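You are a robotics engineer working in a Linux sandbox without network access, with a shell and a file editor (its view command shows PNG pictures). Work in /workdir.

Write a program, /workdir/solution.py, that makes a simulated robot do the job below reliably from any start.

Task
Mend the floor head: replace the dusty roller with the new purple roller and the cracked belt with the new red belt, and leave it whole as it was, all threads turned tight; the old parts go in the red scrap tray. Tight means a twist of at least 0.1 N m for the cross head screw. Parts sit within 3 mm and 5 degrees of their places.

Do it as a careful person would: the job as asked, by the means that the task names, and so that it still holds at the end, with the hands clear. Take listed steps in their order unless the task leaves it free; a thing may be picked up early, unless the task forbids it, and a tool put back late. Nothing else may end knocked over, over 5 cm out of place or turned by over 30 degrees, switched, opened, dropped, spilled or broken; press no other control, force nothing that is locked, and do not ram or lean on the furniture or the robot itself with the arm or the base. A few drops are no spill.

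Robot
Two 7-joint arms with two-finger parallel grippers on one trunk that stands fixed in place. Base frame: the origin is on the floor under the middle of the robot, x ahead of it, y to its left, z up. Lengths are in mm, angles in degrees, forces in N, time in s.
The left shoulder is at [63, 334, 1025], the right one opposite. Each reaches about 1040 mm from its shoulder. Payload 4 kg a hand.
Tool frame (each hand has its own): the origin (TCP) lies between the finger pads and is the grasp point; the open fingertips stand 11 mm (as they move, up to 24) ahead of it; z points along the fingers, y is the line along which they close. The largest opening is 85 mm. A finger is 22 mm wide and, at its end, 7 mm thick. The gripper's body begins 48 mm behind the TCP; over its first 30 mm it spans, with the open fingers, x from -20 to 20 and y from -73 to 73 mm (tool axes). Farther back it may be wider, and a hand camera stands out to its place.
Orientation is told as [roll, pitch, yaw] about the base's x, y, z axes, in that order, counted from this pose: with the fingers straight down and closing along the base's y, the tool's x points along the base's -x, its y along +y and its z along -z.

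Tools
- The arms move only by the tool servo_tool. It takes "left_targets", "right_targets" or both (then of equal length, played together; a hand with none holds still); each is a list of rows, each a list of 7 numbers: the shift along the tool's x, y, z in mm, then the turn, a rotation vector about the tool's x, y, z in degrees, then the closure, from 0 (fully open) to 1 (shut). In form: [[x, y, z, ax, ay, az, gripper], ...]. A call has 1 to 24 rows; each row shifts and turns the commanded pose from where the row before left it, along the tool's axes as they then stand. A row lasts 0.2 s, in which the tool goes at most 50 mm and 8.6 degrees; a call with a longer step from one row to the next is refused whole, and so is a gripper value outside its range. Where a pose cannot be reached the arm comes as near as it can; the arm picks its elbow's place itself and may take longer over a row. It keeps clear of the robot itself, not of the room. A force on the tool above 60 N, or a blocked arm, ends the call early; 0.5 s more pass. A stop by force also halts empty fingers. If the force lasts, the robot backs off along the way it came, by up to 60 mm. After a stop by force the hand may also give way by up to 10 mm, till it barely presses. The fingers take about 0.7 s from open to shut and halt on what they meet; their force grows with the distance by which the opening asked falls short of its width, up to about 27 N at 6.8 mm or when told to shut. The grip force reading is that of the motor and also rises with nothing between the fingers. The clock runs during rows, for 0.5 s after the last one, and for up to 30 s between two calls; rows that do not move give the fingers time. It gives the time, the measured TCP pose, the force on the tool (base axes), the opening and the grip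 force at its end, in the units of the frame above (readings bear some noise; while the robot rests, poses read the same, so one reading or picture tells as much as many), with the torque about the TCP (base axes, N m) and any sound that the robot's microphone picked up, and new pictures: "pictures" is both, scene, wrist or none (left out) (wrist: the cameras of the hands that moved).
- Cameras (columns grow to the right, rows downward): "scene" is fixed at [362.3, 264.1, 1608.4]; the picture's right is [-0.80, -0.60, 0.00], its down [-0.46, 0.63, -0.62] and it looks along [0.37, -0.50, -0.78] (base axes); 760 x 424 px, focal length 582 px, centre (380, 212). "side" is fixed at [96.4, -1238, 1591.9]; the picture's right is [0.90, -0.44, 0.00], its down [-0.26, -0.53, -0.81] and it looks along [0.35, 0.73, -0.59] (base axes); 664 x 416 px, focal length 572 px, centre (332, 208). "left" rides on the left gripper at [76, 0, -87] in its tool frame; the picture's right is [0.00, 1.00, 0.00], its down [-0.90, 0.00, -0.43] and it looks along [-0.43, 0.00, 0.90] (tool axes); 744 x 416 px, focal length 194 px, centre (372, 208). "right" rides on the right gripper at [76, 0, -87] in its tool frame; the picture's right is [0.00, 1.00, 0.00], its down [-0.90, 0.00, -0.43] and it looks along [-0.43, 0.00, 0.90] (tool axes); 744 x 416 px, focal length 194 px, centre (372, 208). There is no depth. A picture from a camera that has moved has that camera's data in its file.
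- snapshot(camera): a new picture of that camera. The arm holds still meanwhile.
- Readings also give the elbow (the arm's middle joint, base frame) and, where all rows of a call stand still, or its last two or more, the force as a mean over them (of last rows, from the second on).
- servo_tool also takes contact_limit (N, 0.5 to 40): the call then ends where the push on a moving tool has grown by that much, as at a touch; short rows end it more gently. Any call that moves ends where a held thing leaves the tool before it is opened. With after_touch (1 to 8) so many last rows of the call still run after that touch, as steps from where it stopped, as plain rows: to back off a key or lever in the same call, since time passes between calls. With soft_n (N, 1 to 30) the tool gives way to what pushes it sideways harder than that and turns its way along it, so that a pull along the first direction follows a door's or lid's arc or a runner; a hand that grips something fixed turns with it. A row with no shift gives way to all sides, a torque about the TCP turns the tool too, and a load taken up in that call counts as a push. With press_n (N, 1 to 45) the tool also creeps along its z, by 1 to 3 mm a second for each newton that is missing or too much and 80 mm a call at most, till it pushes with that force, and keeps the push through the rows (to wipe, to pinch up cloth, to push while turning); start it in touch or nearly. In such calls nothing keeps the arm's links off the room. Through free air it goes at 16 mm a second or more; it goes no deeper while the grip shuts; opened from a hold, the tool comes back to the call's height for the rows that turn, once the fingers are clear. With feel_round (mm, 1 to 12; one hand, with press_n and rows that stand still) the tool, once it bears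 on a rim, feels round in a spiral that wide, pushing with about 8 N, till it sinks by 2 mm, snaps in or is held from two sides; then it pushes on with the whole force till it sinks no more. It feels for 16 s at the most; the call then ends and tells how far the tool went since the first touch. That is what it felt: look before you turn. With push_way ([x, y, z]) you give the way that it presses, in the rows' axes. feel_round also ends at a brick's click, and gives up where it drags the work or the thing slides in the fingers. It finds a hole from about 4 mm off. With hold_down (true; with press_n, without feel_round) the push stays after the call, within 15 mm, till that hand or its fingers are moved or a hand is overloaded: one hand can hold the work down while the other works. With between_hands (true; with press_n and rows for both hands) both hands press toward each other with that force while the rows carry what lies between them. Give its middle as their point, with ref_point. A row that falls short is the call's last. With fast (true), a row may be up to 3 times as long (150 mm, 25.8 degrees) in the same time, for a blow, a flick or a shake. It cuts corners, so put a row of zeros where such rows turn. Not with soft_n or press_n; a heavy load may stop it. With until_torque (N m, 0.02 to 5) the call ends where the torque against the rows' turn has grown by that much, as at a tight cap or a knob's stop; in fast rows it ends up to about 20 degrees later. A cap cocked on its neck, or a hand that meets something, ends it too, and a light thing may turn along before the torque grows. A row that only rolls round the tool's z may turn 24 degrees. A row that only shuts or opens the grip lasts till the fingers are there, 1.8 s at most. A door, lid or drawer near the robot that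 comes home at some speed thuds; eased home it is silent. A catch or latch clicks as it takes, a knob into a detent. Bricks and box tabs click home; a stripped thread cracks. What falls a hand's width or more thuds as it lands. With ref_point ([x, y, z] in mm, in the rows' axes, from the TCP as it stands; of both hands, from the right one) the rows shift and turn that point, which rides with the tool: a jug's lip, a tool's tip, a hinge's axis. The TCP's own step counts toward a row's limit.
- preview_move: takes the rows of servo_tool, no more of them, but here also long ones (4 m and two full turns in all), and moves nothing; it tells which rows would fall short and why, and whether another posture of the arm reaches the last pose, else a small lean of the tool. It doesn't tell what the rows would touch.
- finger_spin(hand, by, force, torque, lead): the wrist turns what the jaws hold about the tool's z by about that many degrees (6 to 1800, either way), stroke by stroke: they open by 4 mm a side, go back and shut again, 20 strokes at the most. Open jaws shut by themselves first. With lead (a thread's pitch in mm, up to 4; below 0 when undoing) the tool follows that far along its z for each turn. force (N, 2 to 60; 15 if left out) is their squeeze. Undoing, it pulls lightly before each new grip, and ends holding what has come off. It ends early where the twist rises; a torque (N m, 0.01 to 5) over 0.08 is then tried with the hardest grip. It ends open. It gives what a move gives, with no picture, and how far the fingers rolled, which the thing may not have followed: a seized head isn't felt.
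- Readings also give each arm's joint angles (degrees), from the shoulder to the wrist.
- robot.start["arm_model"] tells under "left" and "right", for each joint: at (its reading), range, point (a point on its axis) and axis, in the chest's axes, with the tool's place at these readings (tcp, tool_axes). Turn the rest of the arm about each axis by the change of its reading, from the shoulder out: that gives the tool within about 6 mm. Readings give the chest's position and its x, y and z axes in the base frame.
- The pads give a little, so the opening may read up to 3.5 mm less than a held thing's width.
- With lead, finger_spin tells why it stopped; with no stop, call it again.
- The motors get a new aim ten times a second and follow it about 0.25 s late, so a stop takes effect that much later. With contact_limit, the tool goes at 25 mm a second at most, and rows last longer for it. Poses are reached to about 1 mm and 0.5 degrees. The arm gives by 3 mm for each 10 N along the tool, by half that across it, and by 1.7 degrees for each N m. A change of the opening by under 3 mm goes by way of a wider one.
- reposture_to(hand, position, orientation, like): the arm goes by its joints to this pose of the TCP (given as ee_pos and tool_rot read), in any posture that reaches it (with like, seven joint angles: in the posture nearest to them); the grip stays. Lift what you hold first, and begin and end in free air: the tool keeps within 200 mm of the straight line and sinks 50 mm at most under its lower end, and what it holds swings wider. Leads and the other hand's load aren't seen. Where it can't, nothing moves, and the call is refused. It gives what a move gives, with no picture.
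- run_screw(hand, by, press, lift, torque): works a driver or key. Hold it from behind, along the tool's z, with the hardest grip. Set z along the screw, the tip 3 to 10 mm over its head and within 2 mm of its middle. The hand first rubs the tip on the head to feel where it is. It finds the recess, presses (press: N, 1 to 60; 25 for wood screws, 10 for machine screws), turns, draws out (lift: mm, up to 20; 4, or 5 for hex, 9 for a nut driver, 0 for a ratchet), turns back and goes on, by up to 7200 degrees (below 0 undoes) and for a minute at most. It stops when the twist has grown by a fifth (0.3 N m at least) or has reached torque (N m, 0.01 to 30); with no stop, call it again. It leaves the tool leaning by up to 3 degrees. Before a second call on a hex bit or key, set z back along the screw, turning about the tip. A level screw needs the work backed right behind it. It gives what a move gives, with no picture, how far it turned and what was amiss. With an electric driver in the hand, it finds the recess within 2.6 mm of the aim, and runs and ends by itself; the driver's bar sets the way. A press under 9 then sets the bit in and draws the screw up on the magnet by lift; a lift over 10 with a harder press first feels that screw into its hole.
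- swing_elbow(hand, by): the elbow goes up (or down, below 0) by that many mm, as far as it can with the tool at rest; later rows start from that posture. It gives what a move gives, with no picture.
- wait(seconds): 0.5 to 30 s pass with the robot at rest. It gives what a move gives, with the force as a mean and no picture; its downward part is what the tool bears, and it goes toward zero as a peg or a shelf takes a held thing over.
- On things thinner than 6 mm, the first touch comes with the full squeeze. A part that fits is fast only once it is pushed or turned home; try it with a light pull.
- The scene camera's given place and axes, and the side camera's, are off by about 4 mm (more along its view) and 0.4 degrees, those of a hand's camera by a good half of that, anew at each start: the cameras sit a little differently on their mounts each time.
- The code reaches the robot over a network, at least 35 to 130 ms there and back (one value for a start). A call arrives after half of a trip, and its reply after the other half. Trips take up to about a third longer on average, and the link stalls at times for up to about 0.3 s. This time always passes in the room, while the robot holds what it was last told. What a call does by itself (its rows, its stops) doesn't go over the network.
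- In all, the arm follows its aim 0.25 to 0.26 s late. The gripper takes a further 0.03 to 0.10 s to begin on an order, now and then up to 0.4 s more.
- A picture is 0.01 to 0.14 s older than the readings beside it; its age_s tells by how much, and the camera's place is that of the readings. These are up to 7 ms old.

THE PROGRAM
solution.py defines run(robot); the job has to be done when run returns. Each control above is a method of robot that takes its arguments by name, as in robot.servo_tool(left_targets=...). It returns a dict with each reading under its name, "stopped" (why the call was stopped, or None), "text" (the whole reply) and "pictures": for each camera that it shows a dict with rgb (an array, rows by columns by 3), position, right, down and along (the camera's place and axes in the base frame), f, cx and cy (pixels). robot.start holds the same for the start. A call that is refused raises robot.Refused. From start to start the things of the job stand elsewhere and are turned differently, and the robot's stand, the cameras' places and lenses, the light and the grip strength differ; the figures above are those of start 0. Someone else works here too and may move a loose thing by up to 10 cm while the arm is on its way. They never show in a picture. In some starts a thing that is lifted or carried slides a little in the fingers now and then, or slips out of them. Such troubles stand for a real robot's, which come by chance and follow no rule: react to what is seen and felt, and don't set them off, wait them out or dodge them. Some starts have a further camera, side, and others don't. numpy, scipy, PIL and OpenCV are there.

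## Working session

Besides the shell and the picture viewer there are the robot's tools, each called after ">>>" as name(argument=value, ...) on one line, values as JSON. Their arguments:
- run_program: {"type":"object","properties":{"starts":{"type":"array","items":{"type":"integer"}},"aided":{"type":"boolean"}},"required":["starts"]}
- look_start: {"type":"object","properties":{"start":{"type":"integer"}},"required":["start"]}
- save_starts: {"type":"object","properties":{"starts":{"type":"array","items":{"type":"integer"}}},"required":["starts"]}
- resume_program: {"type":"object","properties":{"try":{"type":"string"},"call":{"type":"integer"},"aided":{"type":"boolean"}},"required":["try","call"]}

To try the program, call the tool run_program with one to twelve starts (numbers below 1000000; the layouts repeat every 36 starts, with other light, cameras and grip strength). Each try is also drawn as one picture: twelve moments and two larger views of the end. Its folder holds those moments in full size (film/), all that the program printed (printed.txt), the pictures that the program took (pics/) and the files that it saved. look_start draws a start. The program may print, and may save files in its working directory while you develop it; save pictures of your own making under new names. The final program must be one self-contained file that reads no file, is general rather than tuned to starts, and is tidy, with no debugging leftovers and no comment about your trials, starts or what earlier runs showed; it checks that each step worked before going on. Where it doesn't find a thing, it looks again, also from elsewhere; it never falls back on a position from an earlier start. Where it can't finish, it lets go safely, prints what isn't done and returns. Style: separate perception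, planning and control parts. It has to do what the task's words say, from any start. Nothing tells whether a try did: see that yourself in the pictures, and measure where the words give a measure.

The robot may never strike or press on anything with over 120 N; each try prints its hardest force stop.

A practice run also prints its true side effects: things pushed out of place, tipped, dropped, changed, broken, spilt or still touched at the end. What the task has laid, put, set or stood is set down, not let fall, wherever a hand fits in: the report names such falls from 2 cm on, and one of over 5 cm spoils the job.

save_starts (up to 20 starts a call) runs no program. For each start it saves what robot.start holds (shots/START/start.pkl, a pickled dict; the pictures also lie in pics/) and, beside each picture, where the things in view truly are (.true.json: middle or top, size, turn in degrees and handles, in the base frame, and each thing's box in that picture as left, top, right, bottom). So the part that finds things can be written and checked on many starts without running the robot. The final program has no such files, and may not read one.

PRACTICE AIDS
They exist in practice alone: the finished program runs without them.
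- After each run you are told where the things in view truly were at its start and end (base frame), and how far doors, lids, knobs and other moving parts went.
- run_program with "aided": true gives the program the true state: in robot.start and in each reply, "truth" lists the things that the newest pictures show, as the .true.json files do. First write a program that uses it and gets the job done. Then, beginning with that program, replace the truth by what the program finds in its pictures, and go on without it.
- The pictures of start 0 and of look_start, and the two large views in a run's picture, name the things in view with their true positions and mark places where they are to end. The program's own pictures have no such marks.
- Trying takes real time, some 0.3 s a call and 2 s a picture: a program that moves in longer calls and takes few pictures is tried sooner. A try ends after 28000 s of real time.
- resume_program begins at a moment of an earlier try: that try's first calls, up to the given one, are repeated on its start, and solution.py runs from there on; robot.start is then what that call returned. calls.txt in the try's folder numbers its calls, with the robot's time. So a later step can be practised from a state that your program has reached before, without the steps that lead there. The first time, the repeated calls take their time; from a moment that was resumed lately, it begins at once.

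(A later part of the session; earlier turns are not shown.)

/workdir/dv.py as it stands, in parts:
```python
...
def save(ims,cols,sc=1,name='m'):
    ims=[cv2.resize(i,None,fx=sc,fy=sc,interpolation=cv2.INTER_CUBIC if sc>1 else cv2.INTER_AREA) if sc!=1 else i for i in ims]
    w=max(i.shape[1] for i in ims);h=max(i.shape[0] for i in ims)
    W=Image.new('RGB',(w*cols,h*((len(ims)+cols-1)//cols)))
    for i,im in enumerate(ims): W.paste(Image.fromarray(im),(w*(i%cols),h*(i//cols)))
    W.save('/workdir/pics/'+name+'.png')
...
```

```bash
cd /workdir && awk '/STEP 6 /{f=1} f' runs/067_start56/log.txt | cut -c1-170 | sed -n 10,75p
```

```text
183 VIEW 39 right
184 r 6  652.7,-85.1,866.5   -0.4,-2.8,35.8 F -0.6,-1,-1 M 0,-0.02,-0.04 w 85.2  J 33,53,25,59,-22,69,-154
185 VIEW 40 right
SPOT scrap tray [ 657.7 -570.8  718.9] [-0.2  0.   0.1] | T 
186 r 1  652.8,-85.3,866.4   -0.4,-2.8,35.8 F 0.1,0,-0.2 M -0.02,-0.03,0.02 w 45.4  J 33,53,25,59,-22,69,-154
187 r 11  646.6,-320.5,883.2   -0.1,-14.2,90 F 0.1,-0.1,-0.3 M 0.01,0.03,0.01 w 45.4  J -4,46,5,68,-19,68,-74
188 l 1  429.5,399.7,1051.2   0,-0.1,89.9 F 0.5,-0.2,0.1 M 0.02,-0.01,-0.01 w 42.0  J 5,9,19,95,-3,75,104
189 l 17  644.3,-108,822.5   0.1,34.8,90.3 F -0.1,0.4,-0.6 M -0.03,-0.03,0 w 42.0  J 22,60,-2,59,-38,51,87
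190 l 9 c 647.1,-119.7,797.6   0,34.8,90.3 F 0.9,0.2,-0.7 M 0.02,0.01,-0.01 w 42.0  J 24,63,-1,57,-39,50,88
191 l 9 c 647.1,-139.3,773.5   0,34.8,90.3 F -0.6,-1.4,0.1 M 0.02,-0.05,-0.01 w 42.0  J 25,66,-1,54,-39,49,87
192 l 2  647.1,-139.2,773.8   0,34.9,89.9 F -0.1,0.1,1.7 M -0.03,-0.01,0 w 30.7  J 25,66,-2,54,-39,49,88
193 l 21 c 646.5,-143.3,826.3   -0.1,34.7,89.9 F 0.1,0.3,-0.6 M 0.05,-0.01,0.05 w 30.7  J 26,62,-1,53,-37,53,83
194 r 4  647.3,-274.5,863.4   -0.1,-14.2,89.9 F 0.4,0.1,-0.2 M 0,0.01,0.02 w 45.4  J 0,47,4,70,-19,64,-78
195 r 9 c 644.9,-268.5,832.5   -0.1,-14.2,90 F 0.2,0.1,-0.5 M -0.01,0.02,0.04 w 45.4  J 0,49,4,73,-20,59,-77
196 r 9 c 647,-259.7,804.2   -0.1,-14.2,90 F 0.6,-0.4,-0.2 M -0.02,0.02,-0.04 w 45.4  J 1,51,4,73,-21,56,-76
197 r 2  646.9,-259.7,804.6   0,-14.2,90 F -0.7,-0.5,3 M -0.06,0.01,0.04 w 37.0  J 1,51,4,73,-21,57,-76
198 l 1  646.7,-143.2,826.1   -0.1,34.8,90.1 F -0.7,0.2,-0.1 M 0.02,0.02,0 w 44.5  J 26,62,-1,53,-38,53,83
199 l 7  646.3,-104,884.6   -0.1,34.8,90.1 F -0.2,1.1,0.6 M 0.02,-0.02,0.01 w 44.5  J 23,56,-1,56,-36,57,83
200 l 17  431,398.9,1051.9   -0.1,-0.2,89.9 F -0.2,-0.3,0.9 M 0.01,-0.02,-0.01 w 44.5  J 2,9,16,94,-2,75,103
201 r 15 c 646.3,-260.1,825.6   0,-14.2,90 F -0.4,0.8,0.3 M 0.02,0.01,0 w 0.0 row 8: the held thing left the tool; the commanded pose is now the measured one J 1,49,4,72,
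SETBACK the dusty roller slipped out of the fingers
202 r 0 s 646.6,-260.2,826.6   0,-14.2,90 F -0.5,0.2,-0.5 M 0.02,-0.02,-0.02 w 0.0  J 1,49,4,73,-20,59,-77
203 r 1  646.6,-260.2,826.6   0,-14.2,90 F -0.2,-0.5,0.3 M 0.01,-0.01,-0.02 w 7.7  J 1,49,4,73,-20,59,-77
204 r 12 c 646.5,-271.6,874.4   0,-14.2,90 F 0.3,-0.2,-0.5 M -0.01,0.01,0 w 7.7  J 0,46,5,70,-20,65,-78
205 l 3  430.9,399.2,1051.9   -0.1,-0.2,89.9 F -0.5,0.1,-0.8 M 0.04,0,0.01 w 44.5  J 2,9,16,94,-2,75,103
206 r 13  660.1,-502.8,867   -1.7,-2.3,20.1 F -0.2,0.9,0 M 0,-0.02,-0.03 w 7.7  J -2,51,29,64,-24,67,-128
207 r 1  660.2,-502.7,867.2   -1.8,-2.3,20.1 F 0.2,0.1,-1.1 M 0.02,0.02,0 w 85.5  J -2,51,29,64,-24,67,-128
208 VIEW 41 right
209 r 6  738.2,-390.3,864.8   -1.4,-2.6,19.8 F 0.4,0.3,0 M 0,0.02,0.02 w 85.5  J 4,59,29,45,-25,76,-143
210 VIEW 42 right
211 r 6  650.5,-291,867.1   -1,-2.4,19.7 F -0.3,-0.3,-0.4 M 0.03,0.01,-0.02 w 85.5  J 19,47,30,73,-24,63,-147
212 VIEW 43 right
213 r 6  739.3,-180.7,867.3   -0.4,-2.8,25.3 F 1.4,0.4,-0.1 M 0,0.02,0.01 w 85.5  J 20,62,28,38,-25,80,-157
214 VIEW 44 right
215 r 6  654.8,-84.6,867.1   -0.4,-2.9,35.9 F 0.4,0.2,0.5 M -0.01,0.03,-0.01 w 85.5  J 33,53,26,58,-23,69,-153
216 VIEW 45 right
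SPOT dusty roller None | T 
217 r 1  654.9,-84.7,867   -0.4,-2.9,35.9 F 0.6,-0.1,0.1 M 0.01,0.01,0.01 w 44.8  J 33,53,26,58,-23,69,-153
218 r 11  647.9,-320.3,881.5   0,-14.2,90 F 0.6,0.3,0.3 M 0.02,0.02,0.01 w 44.8  J -2,46,7,68,-21,68,-73
219 l 1  430.9,399.3,1052   -0.1,-0.2,89.9 F -0.1,0.3,-0.1 M 0.01,0.01,-0.02 w 42.1  J 2,9,16,94,-2,75,103
220 l 17  646.4,-106,822.6   -0.1,34.6,90.1 F 0.1,0,-0.7 M 0,0.01,0.02 w 42.1  J 22,60,-3,58,-36,51,87
221 l 9 c 645.9,-122.5,797.8   -0.1,34.6,90.1 F 0.2,-0.4,0.6 M -0.04,-0.03,-0.01 w 42.1  J 23,63,-4,57,-36,49,86
222 l 9 c 647,-138.2,772   -0.1,34.6,90.2 F -0.2,-0.1,0.4 M -0.02,0.01,-0.03 w 42.1  J 24,67,-4,54,-36,48,86
223 l 2  647.1,-137.7,772   -0.1,34.6,90.2 F -0.7,0.8,-0.4 M 0.01,0,-0.04 w 0.1  J 24,67,-4,54,-36,48,86
SETBACK the fingers missed the dusty roller
224 r 0 s 647.9,-320.2,881.7   0,-14.2,90 F 0,0,0.9 M 0.03,0.03,-0.02 w 45.1  J -2,46,7,68,-21,68,-73
225 l 1  647.1,-137.2,771.5   0,34.6,90.2 F 0.4,3,-0.5 M -0.04,0,0.01 w 8.2  J 24,67,-4,54,-36,48,86
226 l 12 c 647.4,-110.6,813.8   -0.1,34.6,90.2 F 0.3,-0.8,0.4 M 0.03,-0.01,0 w 8.2  J 22,61,-4,57,-35,50,86
227 r 13 c 646.4,-331.8,930.6   0,-14.2,89.9 F 1.1,-0.2,1 M 0.02,0.03,0.01 w 45.1  J -3,44,8,64,-20,75,-74
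228 l 18  432.2,402.7,1055.6   -0.1,-0.2,90 F -0.4,-0.4,-0.1 M 0.01,0.02,-0.02 w 8.2  J 1,9,15,94,-2,76,104
229 r 13  662.2,-503.2,867.2   -2,-2.1,19.8 F 0.3,-0.2,0.6 M 0.02,-0.03,-0.04 w 45.1  J -2,51,30,63,-25,67,-129
230 r 1  662.2,-503.2,867.3   -2,-2.1,19.9 F -0.8,-0.3,1 M 0.03,0,-0.01 w 85.2  J -2,51,30,63,-25,67,-129
231 VIEW 46 right
232 r 6  738,-390.1,865.5   -1.5,-2.5,19.7 F 0.5,-0.1,-0.2 M 0.01,-0.01,0.03 w 85.2  J 4,59,30,45,-26,76,-143
233 VIEW 47 right
234 r 6  654.3,-292,867.3   -1,-2.3,19.6 F 0.7,0.1,-0.7 M -0.01,0.02,-0.02 w 85.2  J 18,47,29,71,-23,63,-148
235 VIEW 48 right
236 r 6  741.3,-179.9,868.3   -0.1,-2.9,25.4 F -0.6,-0.2,0.1 M -0.02,0,-0.01 w 85.2  J 19,62,27,37,-25,81,-157
237 VIEW 49 right
238 r 6  653,-84.2,868.1   -0.3,-3,35.5 F -0.4,0.3,-1 M -0.01,-0.04,0.03 w 84.9  J 33,53,26,59,-23,69,-154
239 VIEW 50 right
SPOT dusty roller None | T 
240 r 1  653.1,-84.3,868.1   -0.3,-3,36 F -0.3,-0.4,0.4 M 0.03,0.01,-0.01 w 44.9  J 33,53,26,59,-22,69,-153
241 r 11  647.1,-320.2,880   0.1,-14,90.1 F 0.5,-0.8,0.6 M -0.01,-0.02,0.02 w 44.9  J -2,46,7,68,-20,68,-73
242 l 1  432.4,402.5,1055.5   -0.1,-0.2,89.9 F 0,-0.8,0.5 M 0.03,-0.01,0 w 42.1  J 1,9,15,94,-2,76,104
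243 l 17  647.4,-104.1,822.3   0.1,34.5,89.9 F -0.3,-0.6,-0.4 M -0.04,-0.01,-0.01 w 42.1  J 22,61,-3,58,-36,52,87
```

```bash
cd /workdir && python -c "
from PIL import Image
ims=[Image.open('runs/067_start56/v%03d.png'%i) for i in (38,43,39,44,40,45)]
W,H=ims[0].size
o=Image.new('RGB',(2*W,3*300))
for i,m in enumerate(ims): o.paste(m.crop((0,0,W,300)),((i%2)*W,(i//2)*300))
o.save('/tmp/a.png')"; sed -n 138,160p src/b_shapes.py; grep -n -A8 "def in_channel" src/d_planning.py
```

```text
# The old parts have no telling colour; they show as what has changed since an earlier picture.
OLD_ROLLER = ROLLER._replace(name="dusty roller", colour="changed",
                             shape=[Patch("changed", [apply(turn(x=90), rounded(14, 14, 14, (-123, 97)))])])
OLD_BELT = BELT._replace(name="cracked belt", colour="changed", shape=[Patch("changed", belt_segments())])
TRAY = Kind(
    "scrap tray", "red",
    [Patch("red", [np.vstack([rounded(127.5, 55, 8, (24,)), rounded(124.5, 52, 8, (0,))])])],
    [],
    [box((-128, 128), (-55, 55), (0, 24))],
    [shift()])


111:    def in_channel(self, roller):
112-        """Whether a roller lies so deep in the head that no fingers fit beside it."""
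113-        x, y, z = apply(inv(self.head @ ROLLER_SEAT) @ roller, ROLLER_MIDDLE) - ROLLER_MIDDLE
114-        return abs(x) < 12 and abs(y) < 30 and z < 16
115-
116-    def in_tray(self, kind):
117-        spine = corners(kind.solids[0]) * (kind.solids[0].half > 20)
118-        return np.all(np.abs(apply(inv(self.pose(TRAY)) @ self.pose(kind), spine)) < (125, 45, 35))
119-
```

View /tmp/a.png

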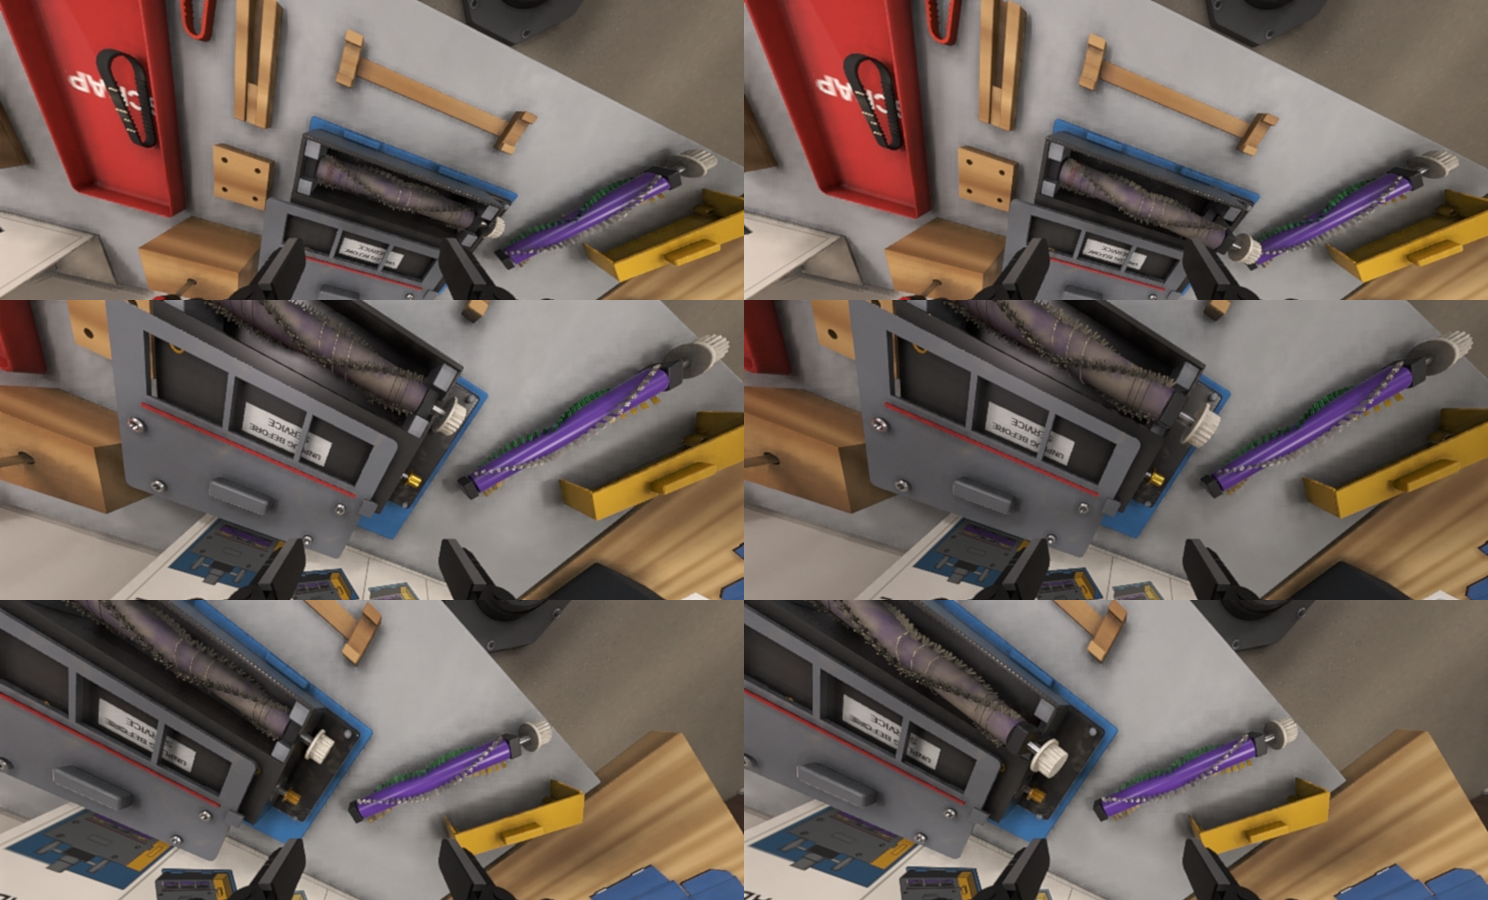

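```bash
cd /workdir && awk '/STEP 8 /{f=1} f' runs/067_start97/log.txt | grep -v "VIEW\| l 3 \|^[0-9]* r 1 \| r 0 s" | cut -c1-130 | head -50; echo; awk '/STEP 1 /{f=1} f' runs/067_start91/log.txt | grep -v " l 3 \| r 0 s" | cut -c1-150 | head -75
```

```text
STEP 8 fit the new belt call 236 t 460.2 real 553
237 r 12  639.5,-252.8,866.4   -0.9,-2.6,20.7 F 0.6,0.8,-0.5 M -0.03,0.02,0.03 w 0.0  J 26,47,35,75,-29,63,-146
240 r 5  639.6,-357.8,866.7   -1.4,-2.6,19.9 F -0.3,0.5,-0.2 M -0.02,-0.01,0.03 w 85.0  J 16,46,36,76,-28,62,-137
SPOT new belt [ 594.2 -331.9  724.8] [ 75.8 -63.5 -59.3] | T 
244 r 15  560.2,-331.2,815.3   -12.7,11.4,106.6 F 0.3,0,0.7 M 0.01,0.05,0.01 w 10.1  J 17,35,17,110,-5,20,-71
246 r 8 c 568.2,-335.1,784.8   -12.7,11.4,106.5 F 0.4,-0.2,0.7 M -0.01,0.02,0.01 w 10.1  J 15,39,15,110,-6,16,-70
247 r 5 c 573.6,-337.9,769.4   -12.7,11.4,106.5 F -0.7,-0.4,-0.8 M 0,-0.02,0.01 w 10.1  J 13,42,14,109,-7,14,-69
248 r 7 c 575,-338.6,762.3   -12.6,11.4,106.5 F -0.4,-0.4,0.5 M -0.02,0.01,0.01 w 10.1 row 3: touch J 13,43,14,109,-7,13,-69
SETBACK something is in the way of the new belt
251 r 12 c 561.8,-332.9,811.5   -12.7,11.4,106.5 F 0.7,0.3,0.1 M 0,0,-0.03 w 10.1  J 16,36,17,110,-6,19,-70
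253 r 15  640.3,-356.9,865.8   -1.5,-2.3,20.1 F -0.6,-0.9,1.2 M -0.01,0.03,-0.04 w 10.1  J 17,47,38,76,-30,63,-135
256 r 5  639.8,-251.5,865.8   -1,-2.4,20.7 F -0.3,-0.3,-0.9 M 0.01,0.01,-0.01 w 85.2  J 27,48,38,75,-30,64,-145
SPOT new belt [ 594.1 -332.   725.4] [ 74.1 -61.1 -61.1] | T 
260 r 15  565.3,-332,816.2   -9.7,10.3,107 F 1,0.4,-0.2 M 0.04,-0.02,0 w 9.3  J 17,36,18,106,-7,26,-68
262 r 7 c 571.1,-335.8,786.6   -9.7,10.3,107 F -0.5,0.5,0.2 M -0.01,0,-0.01 w 9.3  J 15,40,17,106,-8,22,-67
263 r 5 c 575.4,-337.3,771.4   -9.7,10.3,107 F -0.8,0.5,-1 M -0.01,0.03,0 w 9.3  J 14,42,16,105,-9,20,-67
264 r 7 c 580.1,-338.4,757.4   -9.7,10.3,107 F -0.3,-0.1,1.4 M 0.02,-0.03,0 w 9.3 row 5: touch J 13,44,15,105,-9,19,-66
SETBACK something is in the way of the new belt
267 r 12 c 568.5,-332.6,806.9   -9.7,10.3,107 F 0.3,0.5,0.1 M 0.03,0,-0.02 w 9.3  J 16,38,18,106,-8,25,-67
269 r 15  640.9,-357.7,866   -1.6,-2.4,19.8 F -0.8,-0.7,0 M 0.03,-0.02,-0.01 w 9.3  J 17,47,39,76,-31,63,-135
272 r 5  640.1,-251.8,866.1   -1.1,-2.4,20.6 F -0.9,0.2,-0.2 M -0.01,-0.01,0.03 w 84.8  J 27,48,39,75,-31,64,-145
SPOT new belt [ 594.1 -332.2  724.9] [ 75.8 -63.1 -59.6] | T 
276 r 14  567.6,-347.7,814.8   -12.4,0.9,107 F 0.1,0,0.7 M -0.04,0.01,-0.02 w 9.6  J 1,36,8,105,-19,27,-51
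278 r 8 c 571.8,-347.2,784.7   -12.4,0.9,106.9 F -0.7,0,-0.3 M 0,0,-0.05 w 9.6  J 0,40,7,105,-21,23,-50
279 r 5 c 575.8,-346.8,768.6   -12.4,0.9,106.9 F 0.1,0.5,-0.6 M 0,0,-0.01 w 9.6  J 0,42,6,105,-21,21,-49
280 r 7 c 577.8,-346.2,762.7   -12.4,0.9,106.9 F 0.2,1.4,1.3 M 0.01,0,0.01 w 9.4 row 3: touch J 0,43,6,105,-21,21,-49
SETBACK something is in the way of the new belt
283 r 12 c 566.8,-348.6,811.8   -12.4,0.9,106.9 F -0.3,0.2,0.3 M -0.02,0,-0.01 w 9.9  J 1,36,8,106,-20,27,-50
285 r 15  641.3,-357.6,865.6   -1.4,-2.5,19.8 F -0.1,-0.3,-0.4 M 0,-0.01,-0.01 w 9.9  J 18,48,40,76,-32,63,-134
288 r 5  641.1,-252.4,864.8   -1,-2.5,20.7 F 0,-0.2,0.1 M 0,-0.01,0 w 85.1  J 27,48,40,74,-32,64,-144
SPOT new belt [ 594.  -332.1  724.7] [ 75.9 -63.3 -59.5] | T 
292 r 24  573.3,-277.9,827.3   11.7,16.6,-167.4 F -1,0.7,0.7 M 0.04,-0.03,0 w 13.9  J 18,34,8,109,19,20,-19
293 r 16  533.2,-293,805.8   22.7,-21.1,-74.2 F -0.5,-0.1,-0.1 M -0.01,0.01,-0.01 w 13.9  J 49,42,46,126,68,-9,21
295 r 7 c 546.9,-302,781.1   22.8,-21.1,-74.3 F 0.1,1.3,0.6 M -0.01,0,-0.03 w 13.9  J 49,49,49,125,64,-16,24
296 r 5 c 555.1,-304.8,764.5   22.8,-21.1,-74.3 F -1.2,0.7,-0.4 M 0,0,0.01 w 13.9  J 48,53,50,124,61,-18,25
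297 r 7 c 562.2,-307.9,752.3   22.7,-21.1,-74.3 F -0.1,0.1,0.2 M -0.01,0.02,0 w 13.9 row 5: touch J 48,55,50,122,59,-20,25
SETBACK something is in the way of the new belt
300 r 12 c 538.8,-296.8,796.4   22.7,-21.1,-74.3 F 0,0.9,0.8 M -0.02,-0.04,-0.01 w 13.9  J 49,45,47,126,66,-12,23
302 r 24  603.5,-268.9,840   -8.1,10.2,119 F 0.1,0,0.2 M -0.01,0.04,0.01 w 13.9  J 20,38,16,95,-5,35,-64
303 r 16  641,-252,865.8   -0.8,-2.4,20.7 F 0.1,-0.3,-1.1 M 0,0.01,-0.01 w 13.9  J 27,48,38,74,-31,64,-145
306 r 5  641.5,-358.4,866.2   -1.3,-2.4,19.8 F 0.3,0,-0.5 M -0.03,-0.01,-0.01 w 85.4  J 17,47,38,75,-31,63,-135
SPOT new belt [ 593.9 -332.1  725.7] [ 75.5 -63.1 -59.6] | T 
310 r 15  562.6,-331.6,815.8   -12.1,11,106.6 F -1,-0.3,-0.1 M -0.01,0,0 w 9.4  J 17,35,19,109,-8,21,-68
312 r 8 c 568.6,-335.6,787   -12.1,11,106.5 F 1.5,0,0.4 M -0.04,-0.03,-0.01 w 9.4  J 15,39,17,109,-10,17,-66
313 r 5 c 573.3,-337.7,770.4   -12.1,11,106.5 F -0.5,0.2,0.3 M -0.01,0,0.01 w 9.4  J 14,42,16,109,-10,15,-66
314 r 7 c 575.3,-338.1,761.8   -12.1,11,106.5 F 0.6,-0.4,0.6 M 0,0.03,-0.01 w 9.4 row 4: touch J 14,43,15,108,-10,15,-66
SETBACK something is in the way of the new belt
317 r 13 c 562.9,-332.2,811.1   -12.1,11,106.5 F 0.1,-0.8,-0.7 M 0.03,0,0.01 w 9.4  J 17,36,19,109,-9,20,-67
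319 r 15  640.2,-358.2,865.4   -1.4,-2.4,20.1 F -0.3,0.3,-0.5 M 0,0.04,0.02 w 9.4  J 17,48,40,76,-32,64,-134
322 r 5  639.4,-252.7,865.8   -0.8,-2.4,20.5 F -0.1,-0.1,-0.5 M 0,0.02,0.03 w 85.3  J 28,48,40,75,-32,64,-144

STEP 1 make room behind it call 28 t 71.8 real 122
29 r 11  802.9,-373.3,979.5   -5.8,-12,20.5 F -0.2,0.2,-0.6 M 0.03,0.01,0.03 w 85.3  J 2,59,30,24,-27,85,-150
30 VIEW 11 right
31 r 6  802.4,-279,879.9   -4.3,-12.4,20.6 F 0.2,0.2,0 M 0.02,0,0.01 w 85.3  J 12,61,29,40,-27,69,-153
32 VIEW 12 right
SPOT new belt [ 844.  -356.8  724.7] [49.3 88.8 93.8] | T 
34 r 1  802.5,-279.1,880.1   -4.3,-12.4,20.6 F -0.4,-0.2,-0.3 M 0,0.01,0.01 w 10.1  J 12,61,29,40,-27,69,-153
35 r 24  824.8,-323.3,839.1   7.9,9.9,-152.7 F 0,-0.2,0.8 M 0.03,-0.05,0.03 w 10.9  J 1,67,0,31,2,69,24
36 r 15  836.5,-346.1,816   7.7,-10.7,-53 F 0,-0.2,0.5 M -0.03,0,0.04 w 10.4  J -2,71,-12,26,16,69,123
37 VIEW 13 right
38 r 7 c 842.2,-350.2,787.6   7.7,-10.7,-53 F -0.1,0.1,-0.8 M -0.03,0.03,0.01 w 10.4  J -2,74,-12,25,16,68,123
39 r 5 c 846,-351.5,770.8   7.7,-10.7,-53 F -1,0.1,1.6 M -0.01,-0.01,0.01 w 10.4  J -2,76,-12,23,16,68,123
40 r 7 c 851.1,-352.8,746.9   7.7,-10.7,-53 F 0.1,0.4,1.1 M 0,0.02,0.02 w 10.4 row 7: touch J -2,80,-12,19,16,68,124
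41 r 1  851.1,-352.7,747.7   7.7,-10.7,-53 F -0.1,-0.3,0.1 M 0,-0.01,0 w 11.0  J -2,80,-12,19,16,68,124
42 r 2  851.2,-352.8,749.1   7.6,-10.8,-53 F 0.4,0.9,2.5 M -0.07,0.02,0.01 w 2.7  J -1,80,-12,19,16,68,124
43 r 14 c 850.7,-352.8,792.7   7.7,-10.7,-53 F 0.5,0.3,-0.1 M 0.02,-0.04,0.01 w 2.6  J -1,77,-12,17,16,73,125
45 r 24  769.5,-241.4,796.2   4,-2.3,-99.4 F -0.1,0.7,0.8 M 0.03,0.01,-0.01 w 0.0 row 11: the force on the tool passed its limit at 60 N (the readings
SETBACK the new belt slipped out of the fingers
47 r 1  770.2,-242.8,796.9   4.1,-2.3,-99.3 F 2.3,-0.7,0.9 M 0,-0.07,0 w 7.6  J 6,69,-6,34,9,73,69
48 r 12 c 766.9,-239.5,845.9   4,-2.3,-99.3 F -0.2,-0.5,0 M 0.02,0.03,-0.02 w 7.9  J 7,66,-6,31,9,79,69
50 r 24  761.4,-157.8,868.7   -6.3,-3,75.4 F 0,0.3,-0.3 M -0.02,-0.01,0.02 w 7.9  J 19,62,20,35,-18,76,-112
51 r 8  760.9,-136.8,874.2   -2.3,-7.7,29.3 F -0.4,0.8,0.6 M 0,-0.03,-0.03 w 7.9  J 22,62,26,36,-24,76,-157
52 r 1  760.9,-136.8,874.3   -2.3,-7.7,29.3 F -0.4,-0.3,0.4 M 0.02,-0.04,0 w 85.4  J 22,62,26,36,-24,76,-157
53 VIEW 14 right
54 r 5  725.4,-211.6,867.2   -0.6,-3,24 F -0.5,0.8,0.2 M -0.01,0.02,0 w 85.4  J 19,58,27,47,-24,75,-155
55 VIEW 15 right
56 r 5  764.3,-292.9,873.9   -2.5,-7.6,20.6 F -0.1,-0.5,0.4 M -0.01,0,-0.02 w 85.4  J 12,58,27,45,-25,71,-151
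57 VIEW 16 right
58 r 4  786.1,-226.9,890.4   -4.7,-17.1,22.5 F -0.6,0.5,1.1 M 0.03,-0.02,0 w 85.4  J 18,54,27,53,-26,58,-152
59 VIEW 17 right
SPOT new belt [ 845.7 -277.9  724.7] [77.1 50.7 54.5] | T 
60 r 4  804.4,-185.2,881.9   -3.4,-12.5,25.3 F 0.2,-0.3,0.6 M 0.02,-0.03,-0.02 w 85.4  J 17,64,27,32,-26,73,-158
61 VIEW 18 right
62 r 5  768.7,-257.3,874.5   -2.2,-8,20.4 F -0.8,-0.4,0.5 M 0.01,0,-0.02 w 85.4  J 14,59,27,43,-25,72,-155
63 VIEW 19 right
64 r 5  805.7,-328.5,881.7   -5.1,-12,21 F -0.2,0.5,0.3 M -0.03,0.01,-0.01 w 85.4  J 8,61,27,39,-25,70,-150
65 VIEW 20 right
66 r 4  825.5,-264.5,898.5   -6.8,-22.1,21.6 F -0.2,-0.7,0 M 0.04,-0.01,0.03 w 85.4  J 15,56,27,51,-27,54,-151
67 VIEW 21 right
SPOT new belt [ 845.7 -278.   724.6] [74.4 49.  55.2] | T 
69 r 1  825.7,-264.4,898.6   -6.8,-22.1,21.6 F -0.3,-0.4,0.6 M -0.02,0.02,-0.01 w 25.8  J 15,56,27,51,-27,54,-151
70 r 24  833.8,-244.7,832.4   6.3,15.9,-156.8 F -1.2,-0.3,-0.6 M 0.01,0.01,0.03 w 25.8  J 5,65,-5,38,7,59,12
71 r 8  836.1,-239.5,816.9   14.2,6.2,-111.4 F -0.3,0,0.3 M 0.02,0.02,0.03 w 25.8  J 4,69,-12,32,14,63,56
72 r 8 c 844.1,-239.6,787.5   14.1,6.2,-111.4 F -0.1,0.4,-0.1 M 0.02,-0.02,0 w 25.8  J 4,72,-12,30,14,62,56
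73 r 5 c 848.6,-239.8,770.9   14.1,6.2,-111.4 F 0,0.2,0.2 M 0,0.02,0.01 w 25.8  J 4,75,-11,27,14,62,56
74 r 7 c 855,-239.7,748.3   14.1,6.2,-111.4 F 0.6,1,1.2 M 0.02,0,0.02 w 25.8 row 7: touch J 4,78,-11,24,14,62,57
75 r 1  855,-239.7,749.3   14.1,6.2,-111.4 F -0.7,0.6,0.4 M 0,0.01,0.02 w 25.8  J 4,78,-11,24,14,62,57
76 r 2  854.6,-239.8,749   14.1,6.1,-111.4 F 0.6,-0.4,0 M 0,0.01,0.04 w 0.0 row 2: the held thing left the tool; the commanded pose is now the measure
SETBACK the right arm was stopped (stopped in row 2 (right hand): the held thing left the tool; the commanded pose is now the measured one)
78 r 1  854.2,-239.8,749.6   14.1,6.1,-111.4 F -1.4,0.3,0.1 M 0.02,0.07,-0.03 w 7.7  J 4,78,-11,24,14,62,57
79 r 12 c 841.6,-240.4,797.9   14.1,6.2,-111.4 F 0,0,0.8 M -0.02,0.01,-0.02 w 7.8  J 4,71,-11,31,14,62,56
81 r 24  811.9,-197,870.3   -12.1,-6.1,71.4 F 0.8,1.3,-0.8 M -0.03,-0.04,0.02 w 7.8  J 13,64,13,32,-12,70,-115
82 r 8  803.7,-185.2,882.2   -3.2,-12.5,24.9 F -0.1,0.2,-0.5 M 0.01,0,0 w 7.8  J 15,63,20,32,-19,72,-160
83 r 1  803.7,-185.1,882.1   -3.2,-12.5,24.9 F 0,-0.1,-0.3 M 0,-0.03,-0.01 w 84.9  J 15,63,20,32,-19,72,-160
84 VIEW 22 right
85 r 5  768.3,-256.4,874.6   -2.3,-8,20.2 F -0.4,-0.4,-0.8 M -0.02,-0.01,-0.02 w 84.9  J 12,59,20,43,-18,71,-158
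86 VIEW 23 right
87 r 4  804.3,-327.2,882.3   -4.8,-12,20.3 F 0.5,-0.4,1.3 M 0,-0.01,-0.01 w 84.9  J 6,60,20,39,-19,69,-153
88 VIEW 24 right
89 r 4  825.3,-262.1,899.5   -7.1,-21.7,21.3 F -0.4,-0.3,0.1 M 0,-0.04,0.05 w 84.9  J 13,55,20,50,-20,53,-155
90 VIEW 25 right
SPOT new belt [ 868.1 -289.1  725. ] [73.8 57.7 60.4] | T 
92 r 1  825.3,-262.3,899.2   -6.8,-21.9,21.2 F -0.5,-0.7,0.7 M 0.01,0.02,0 w 42.3  J 12,55,20,50,-20,53,-155
93 r 24  832.7,-322.7,900   -10.1,19.4,-172.7 F -0.4,-0.7,0.1 M -0.02,-0.03,-0.03 w 42.3  J -10,62,-19,34,4,66,11
94 r 14  836.2,-345.6,814.2   11.3,20.5,-102.7 F 0.1,0.1,0.2 M 0.01,0.01,-0.02 w 42.3  J -15,72,-29,32,10,64,81
95 r 7 c 843.2,-337,787   11.2,20.5,-102.7 F 0,0.2,-0.5 M 0.04,0.01,0 w 42.3  J -14,75,-29,30,10,63,81
96 r 5 c 848.2,-331,771.6   11.3,20.5,-102.7 F 0.5,0.8,0.5 M 0,0.02,-0.02 w 42.3  J -13,77,-29,28,10,63,81
97 r 7 c 851.9,-329.7,766.1   11.3,20.5,-102.6 F 3.1,-2,0.1 M 0,-0.01,0.06 w 41.9 row 4: touch J -12,78,-29,25,10,63,81
98 r 1  850.5,-329.9,767.9   11.2,20.5,-102.6 F 3.2,-0.6,0.3 M 0.01,0.04,0.05 w 41.9  J -12,78,-29,26,10,63,81
SETBACK something is in the way of the new belt
100 r 12 c 837,-344.2,813   11.3,20.5,-102.7 F -0.1,0.3,-0.1 M 0.01,0.02,0.03 w 42.6  J -15,72,-29,31,9,64,81
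102 r 24  829.5,-239.3,881.3   -14,-6.3,91.2 F -0.5,0,-0.1 M 0,-0.03,0 w 42.6  J 4,65,1,27,-6,72,-92
103 r 11  827,-195.7,881.5   -3.4,-12.6,23.8 F -0.7,0,0.7 M 0,-0.04,-0.01 w 42.6  J 11,69,12,18,-11,79,-164
104 r 1  827,-195.7,881.9   -3.4,-12.7,23.8 F 0.7,0,0.4 M 0.01,0.04,0 w 85.2  J 11,69,12,18,-11,79,-164
105 VIEW 26 right
```

```bash
cd /workdir && grep -n "^45 " runs/067_start91/log.txt; awk '/STEP 8 /{f=1} f' runs/067_start97/log.txt | grep VIEW | head -3; python -c "
from PIL import Image
import re
L=open('runs/067_start97/log.txt').read().split('STEP 8')[1]; v=[int(x) for x in re.findall(r'VIEW (\d+)',L)]
ims=[Image.open('runs/067_start97/v%03d.png'%i) for i in (v[1],v[2])]+[Image.open('runs/067_start91/v%03d.png'%i) for i in (12,13,21,25)]
W,H=ims[0].size
o=Image.new('RGB',(2*W,3*300))
for i,m in enumerate(ims): o.paste(m.crop((0,0,W,300)),((i%2)*W,(i//2)*300))
o.save('/tmp/a.png')"
```

```text
51:45 r 24  769.5,-241.4,796.2   4,-2.3,-99.4 F -0.1,0.7,0.8 M 0.03,0.01,-0.01 w 0.0 row 11: the force on the tool passed its limit at 60 N (the readings are from after the stop); the commanded pose is now the measured one J 6,69,-6,34,9,73,69
239 VIEW 45 right
241 VIEW 46 right
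245 VIEW 47 right
```

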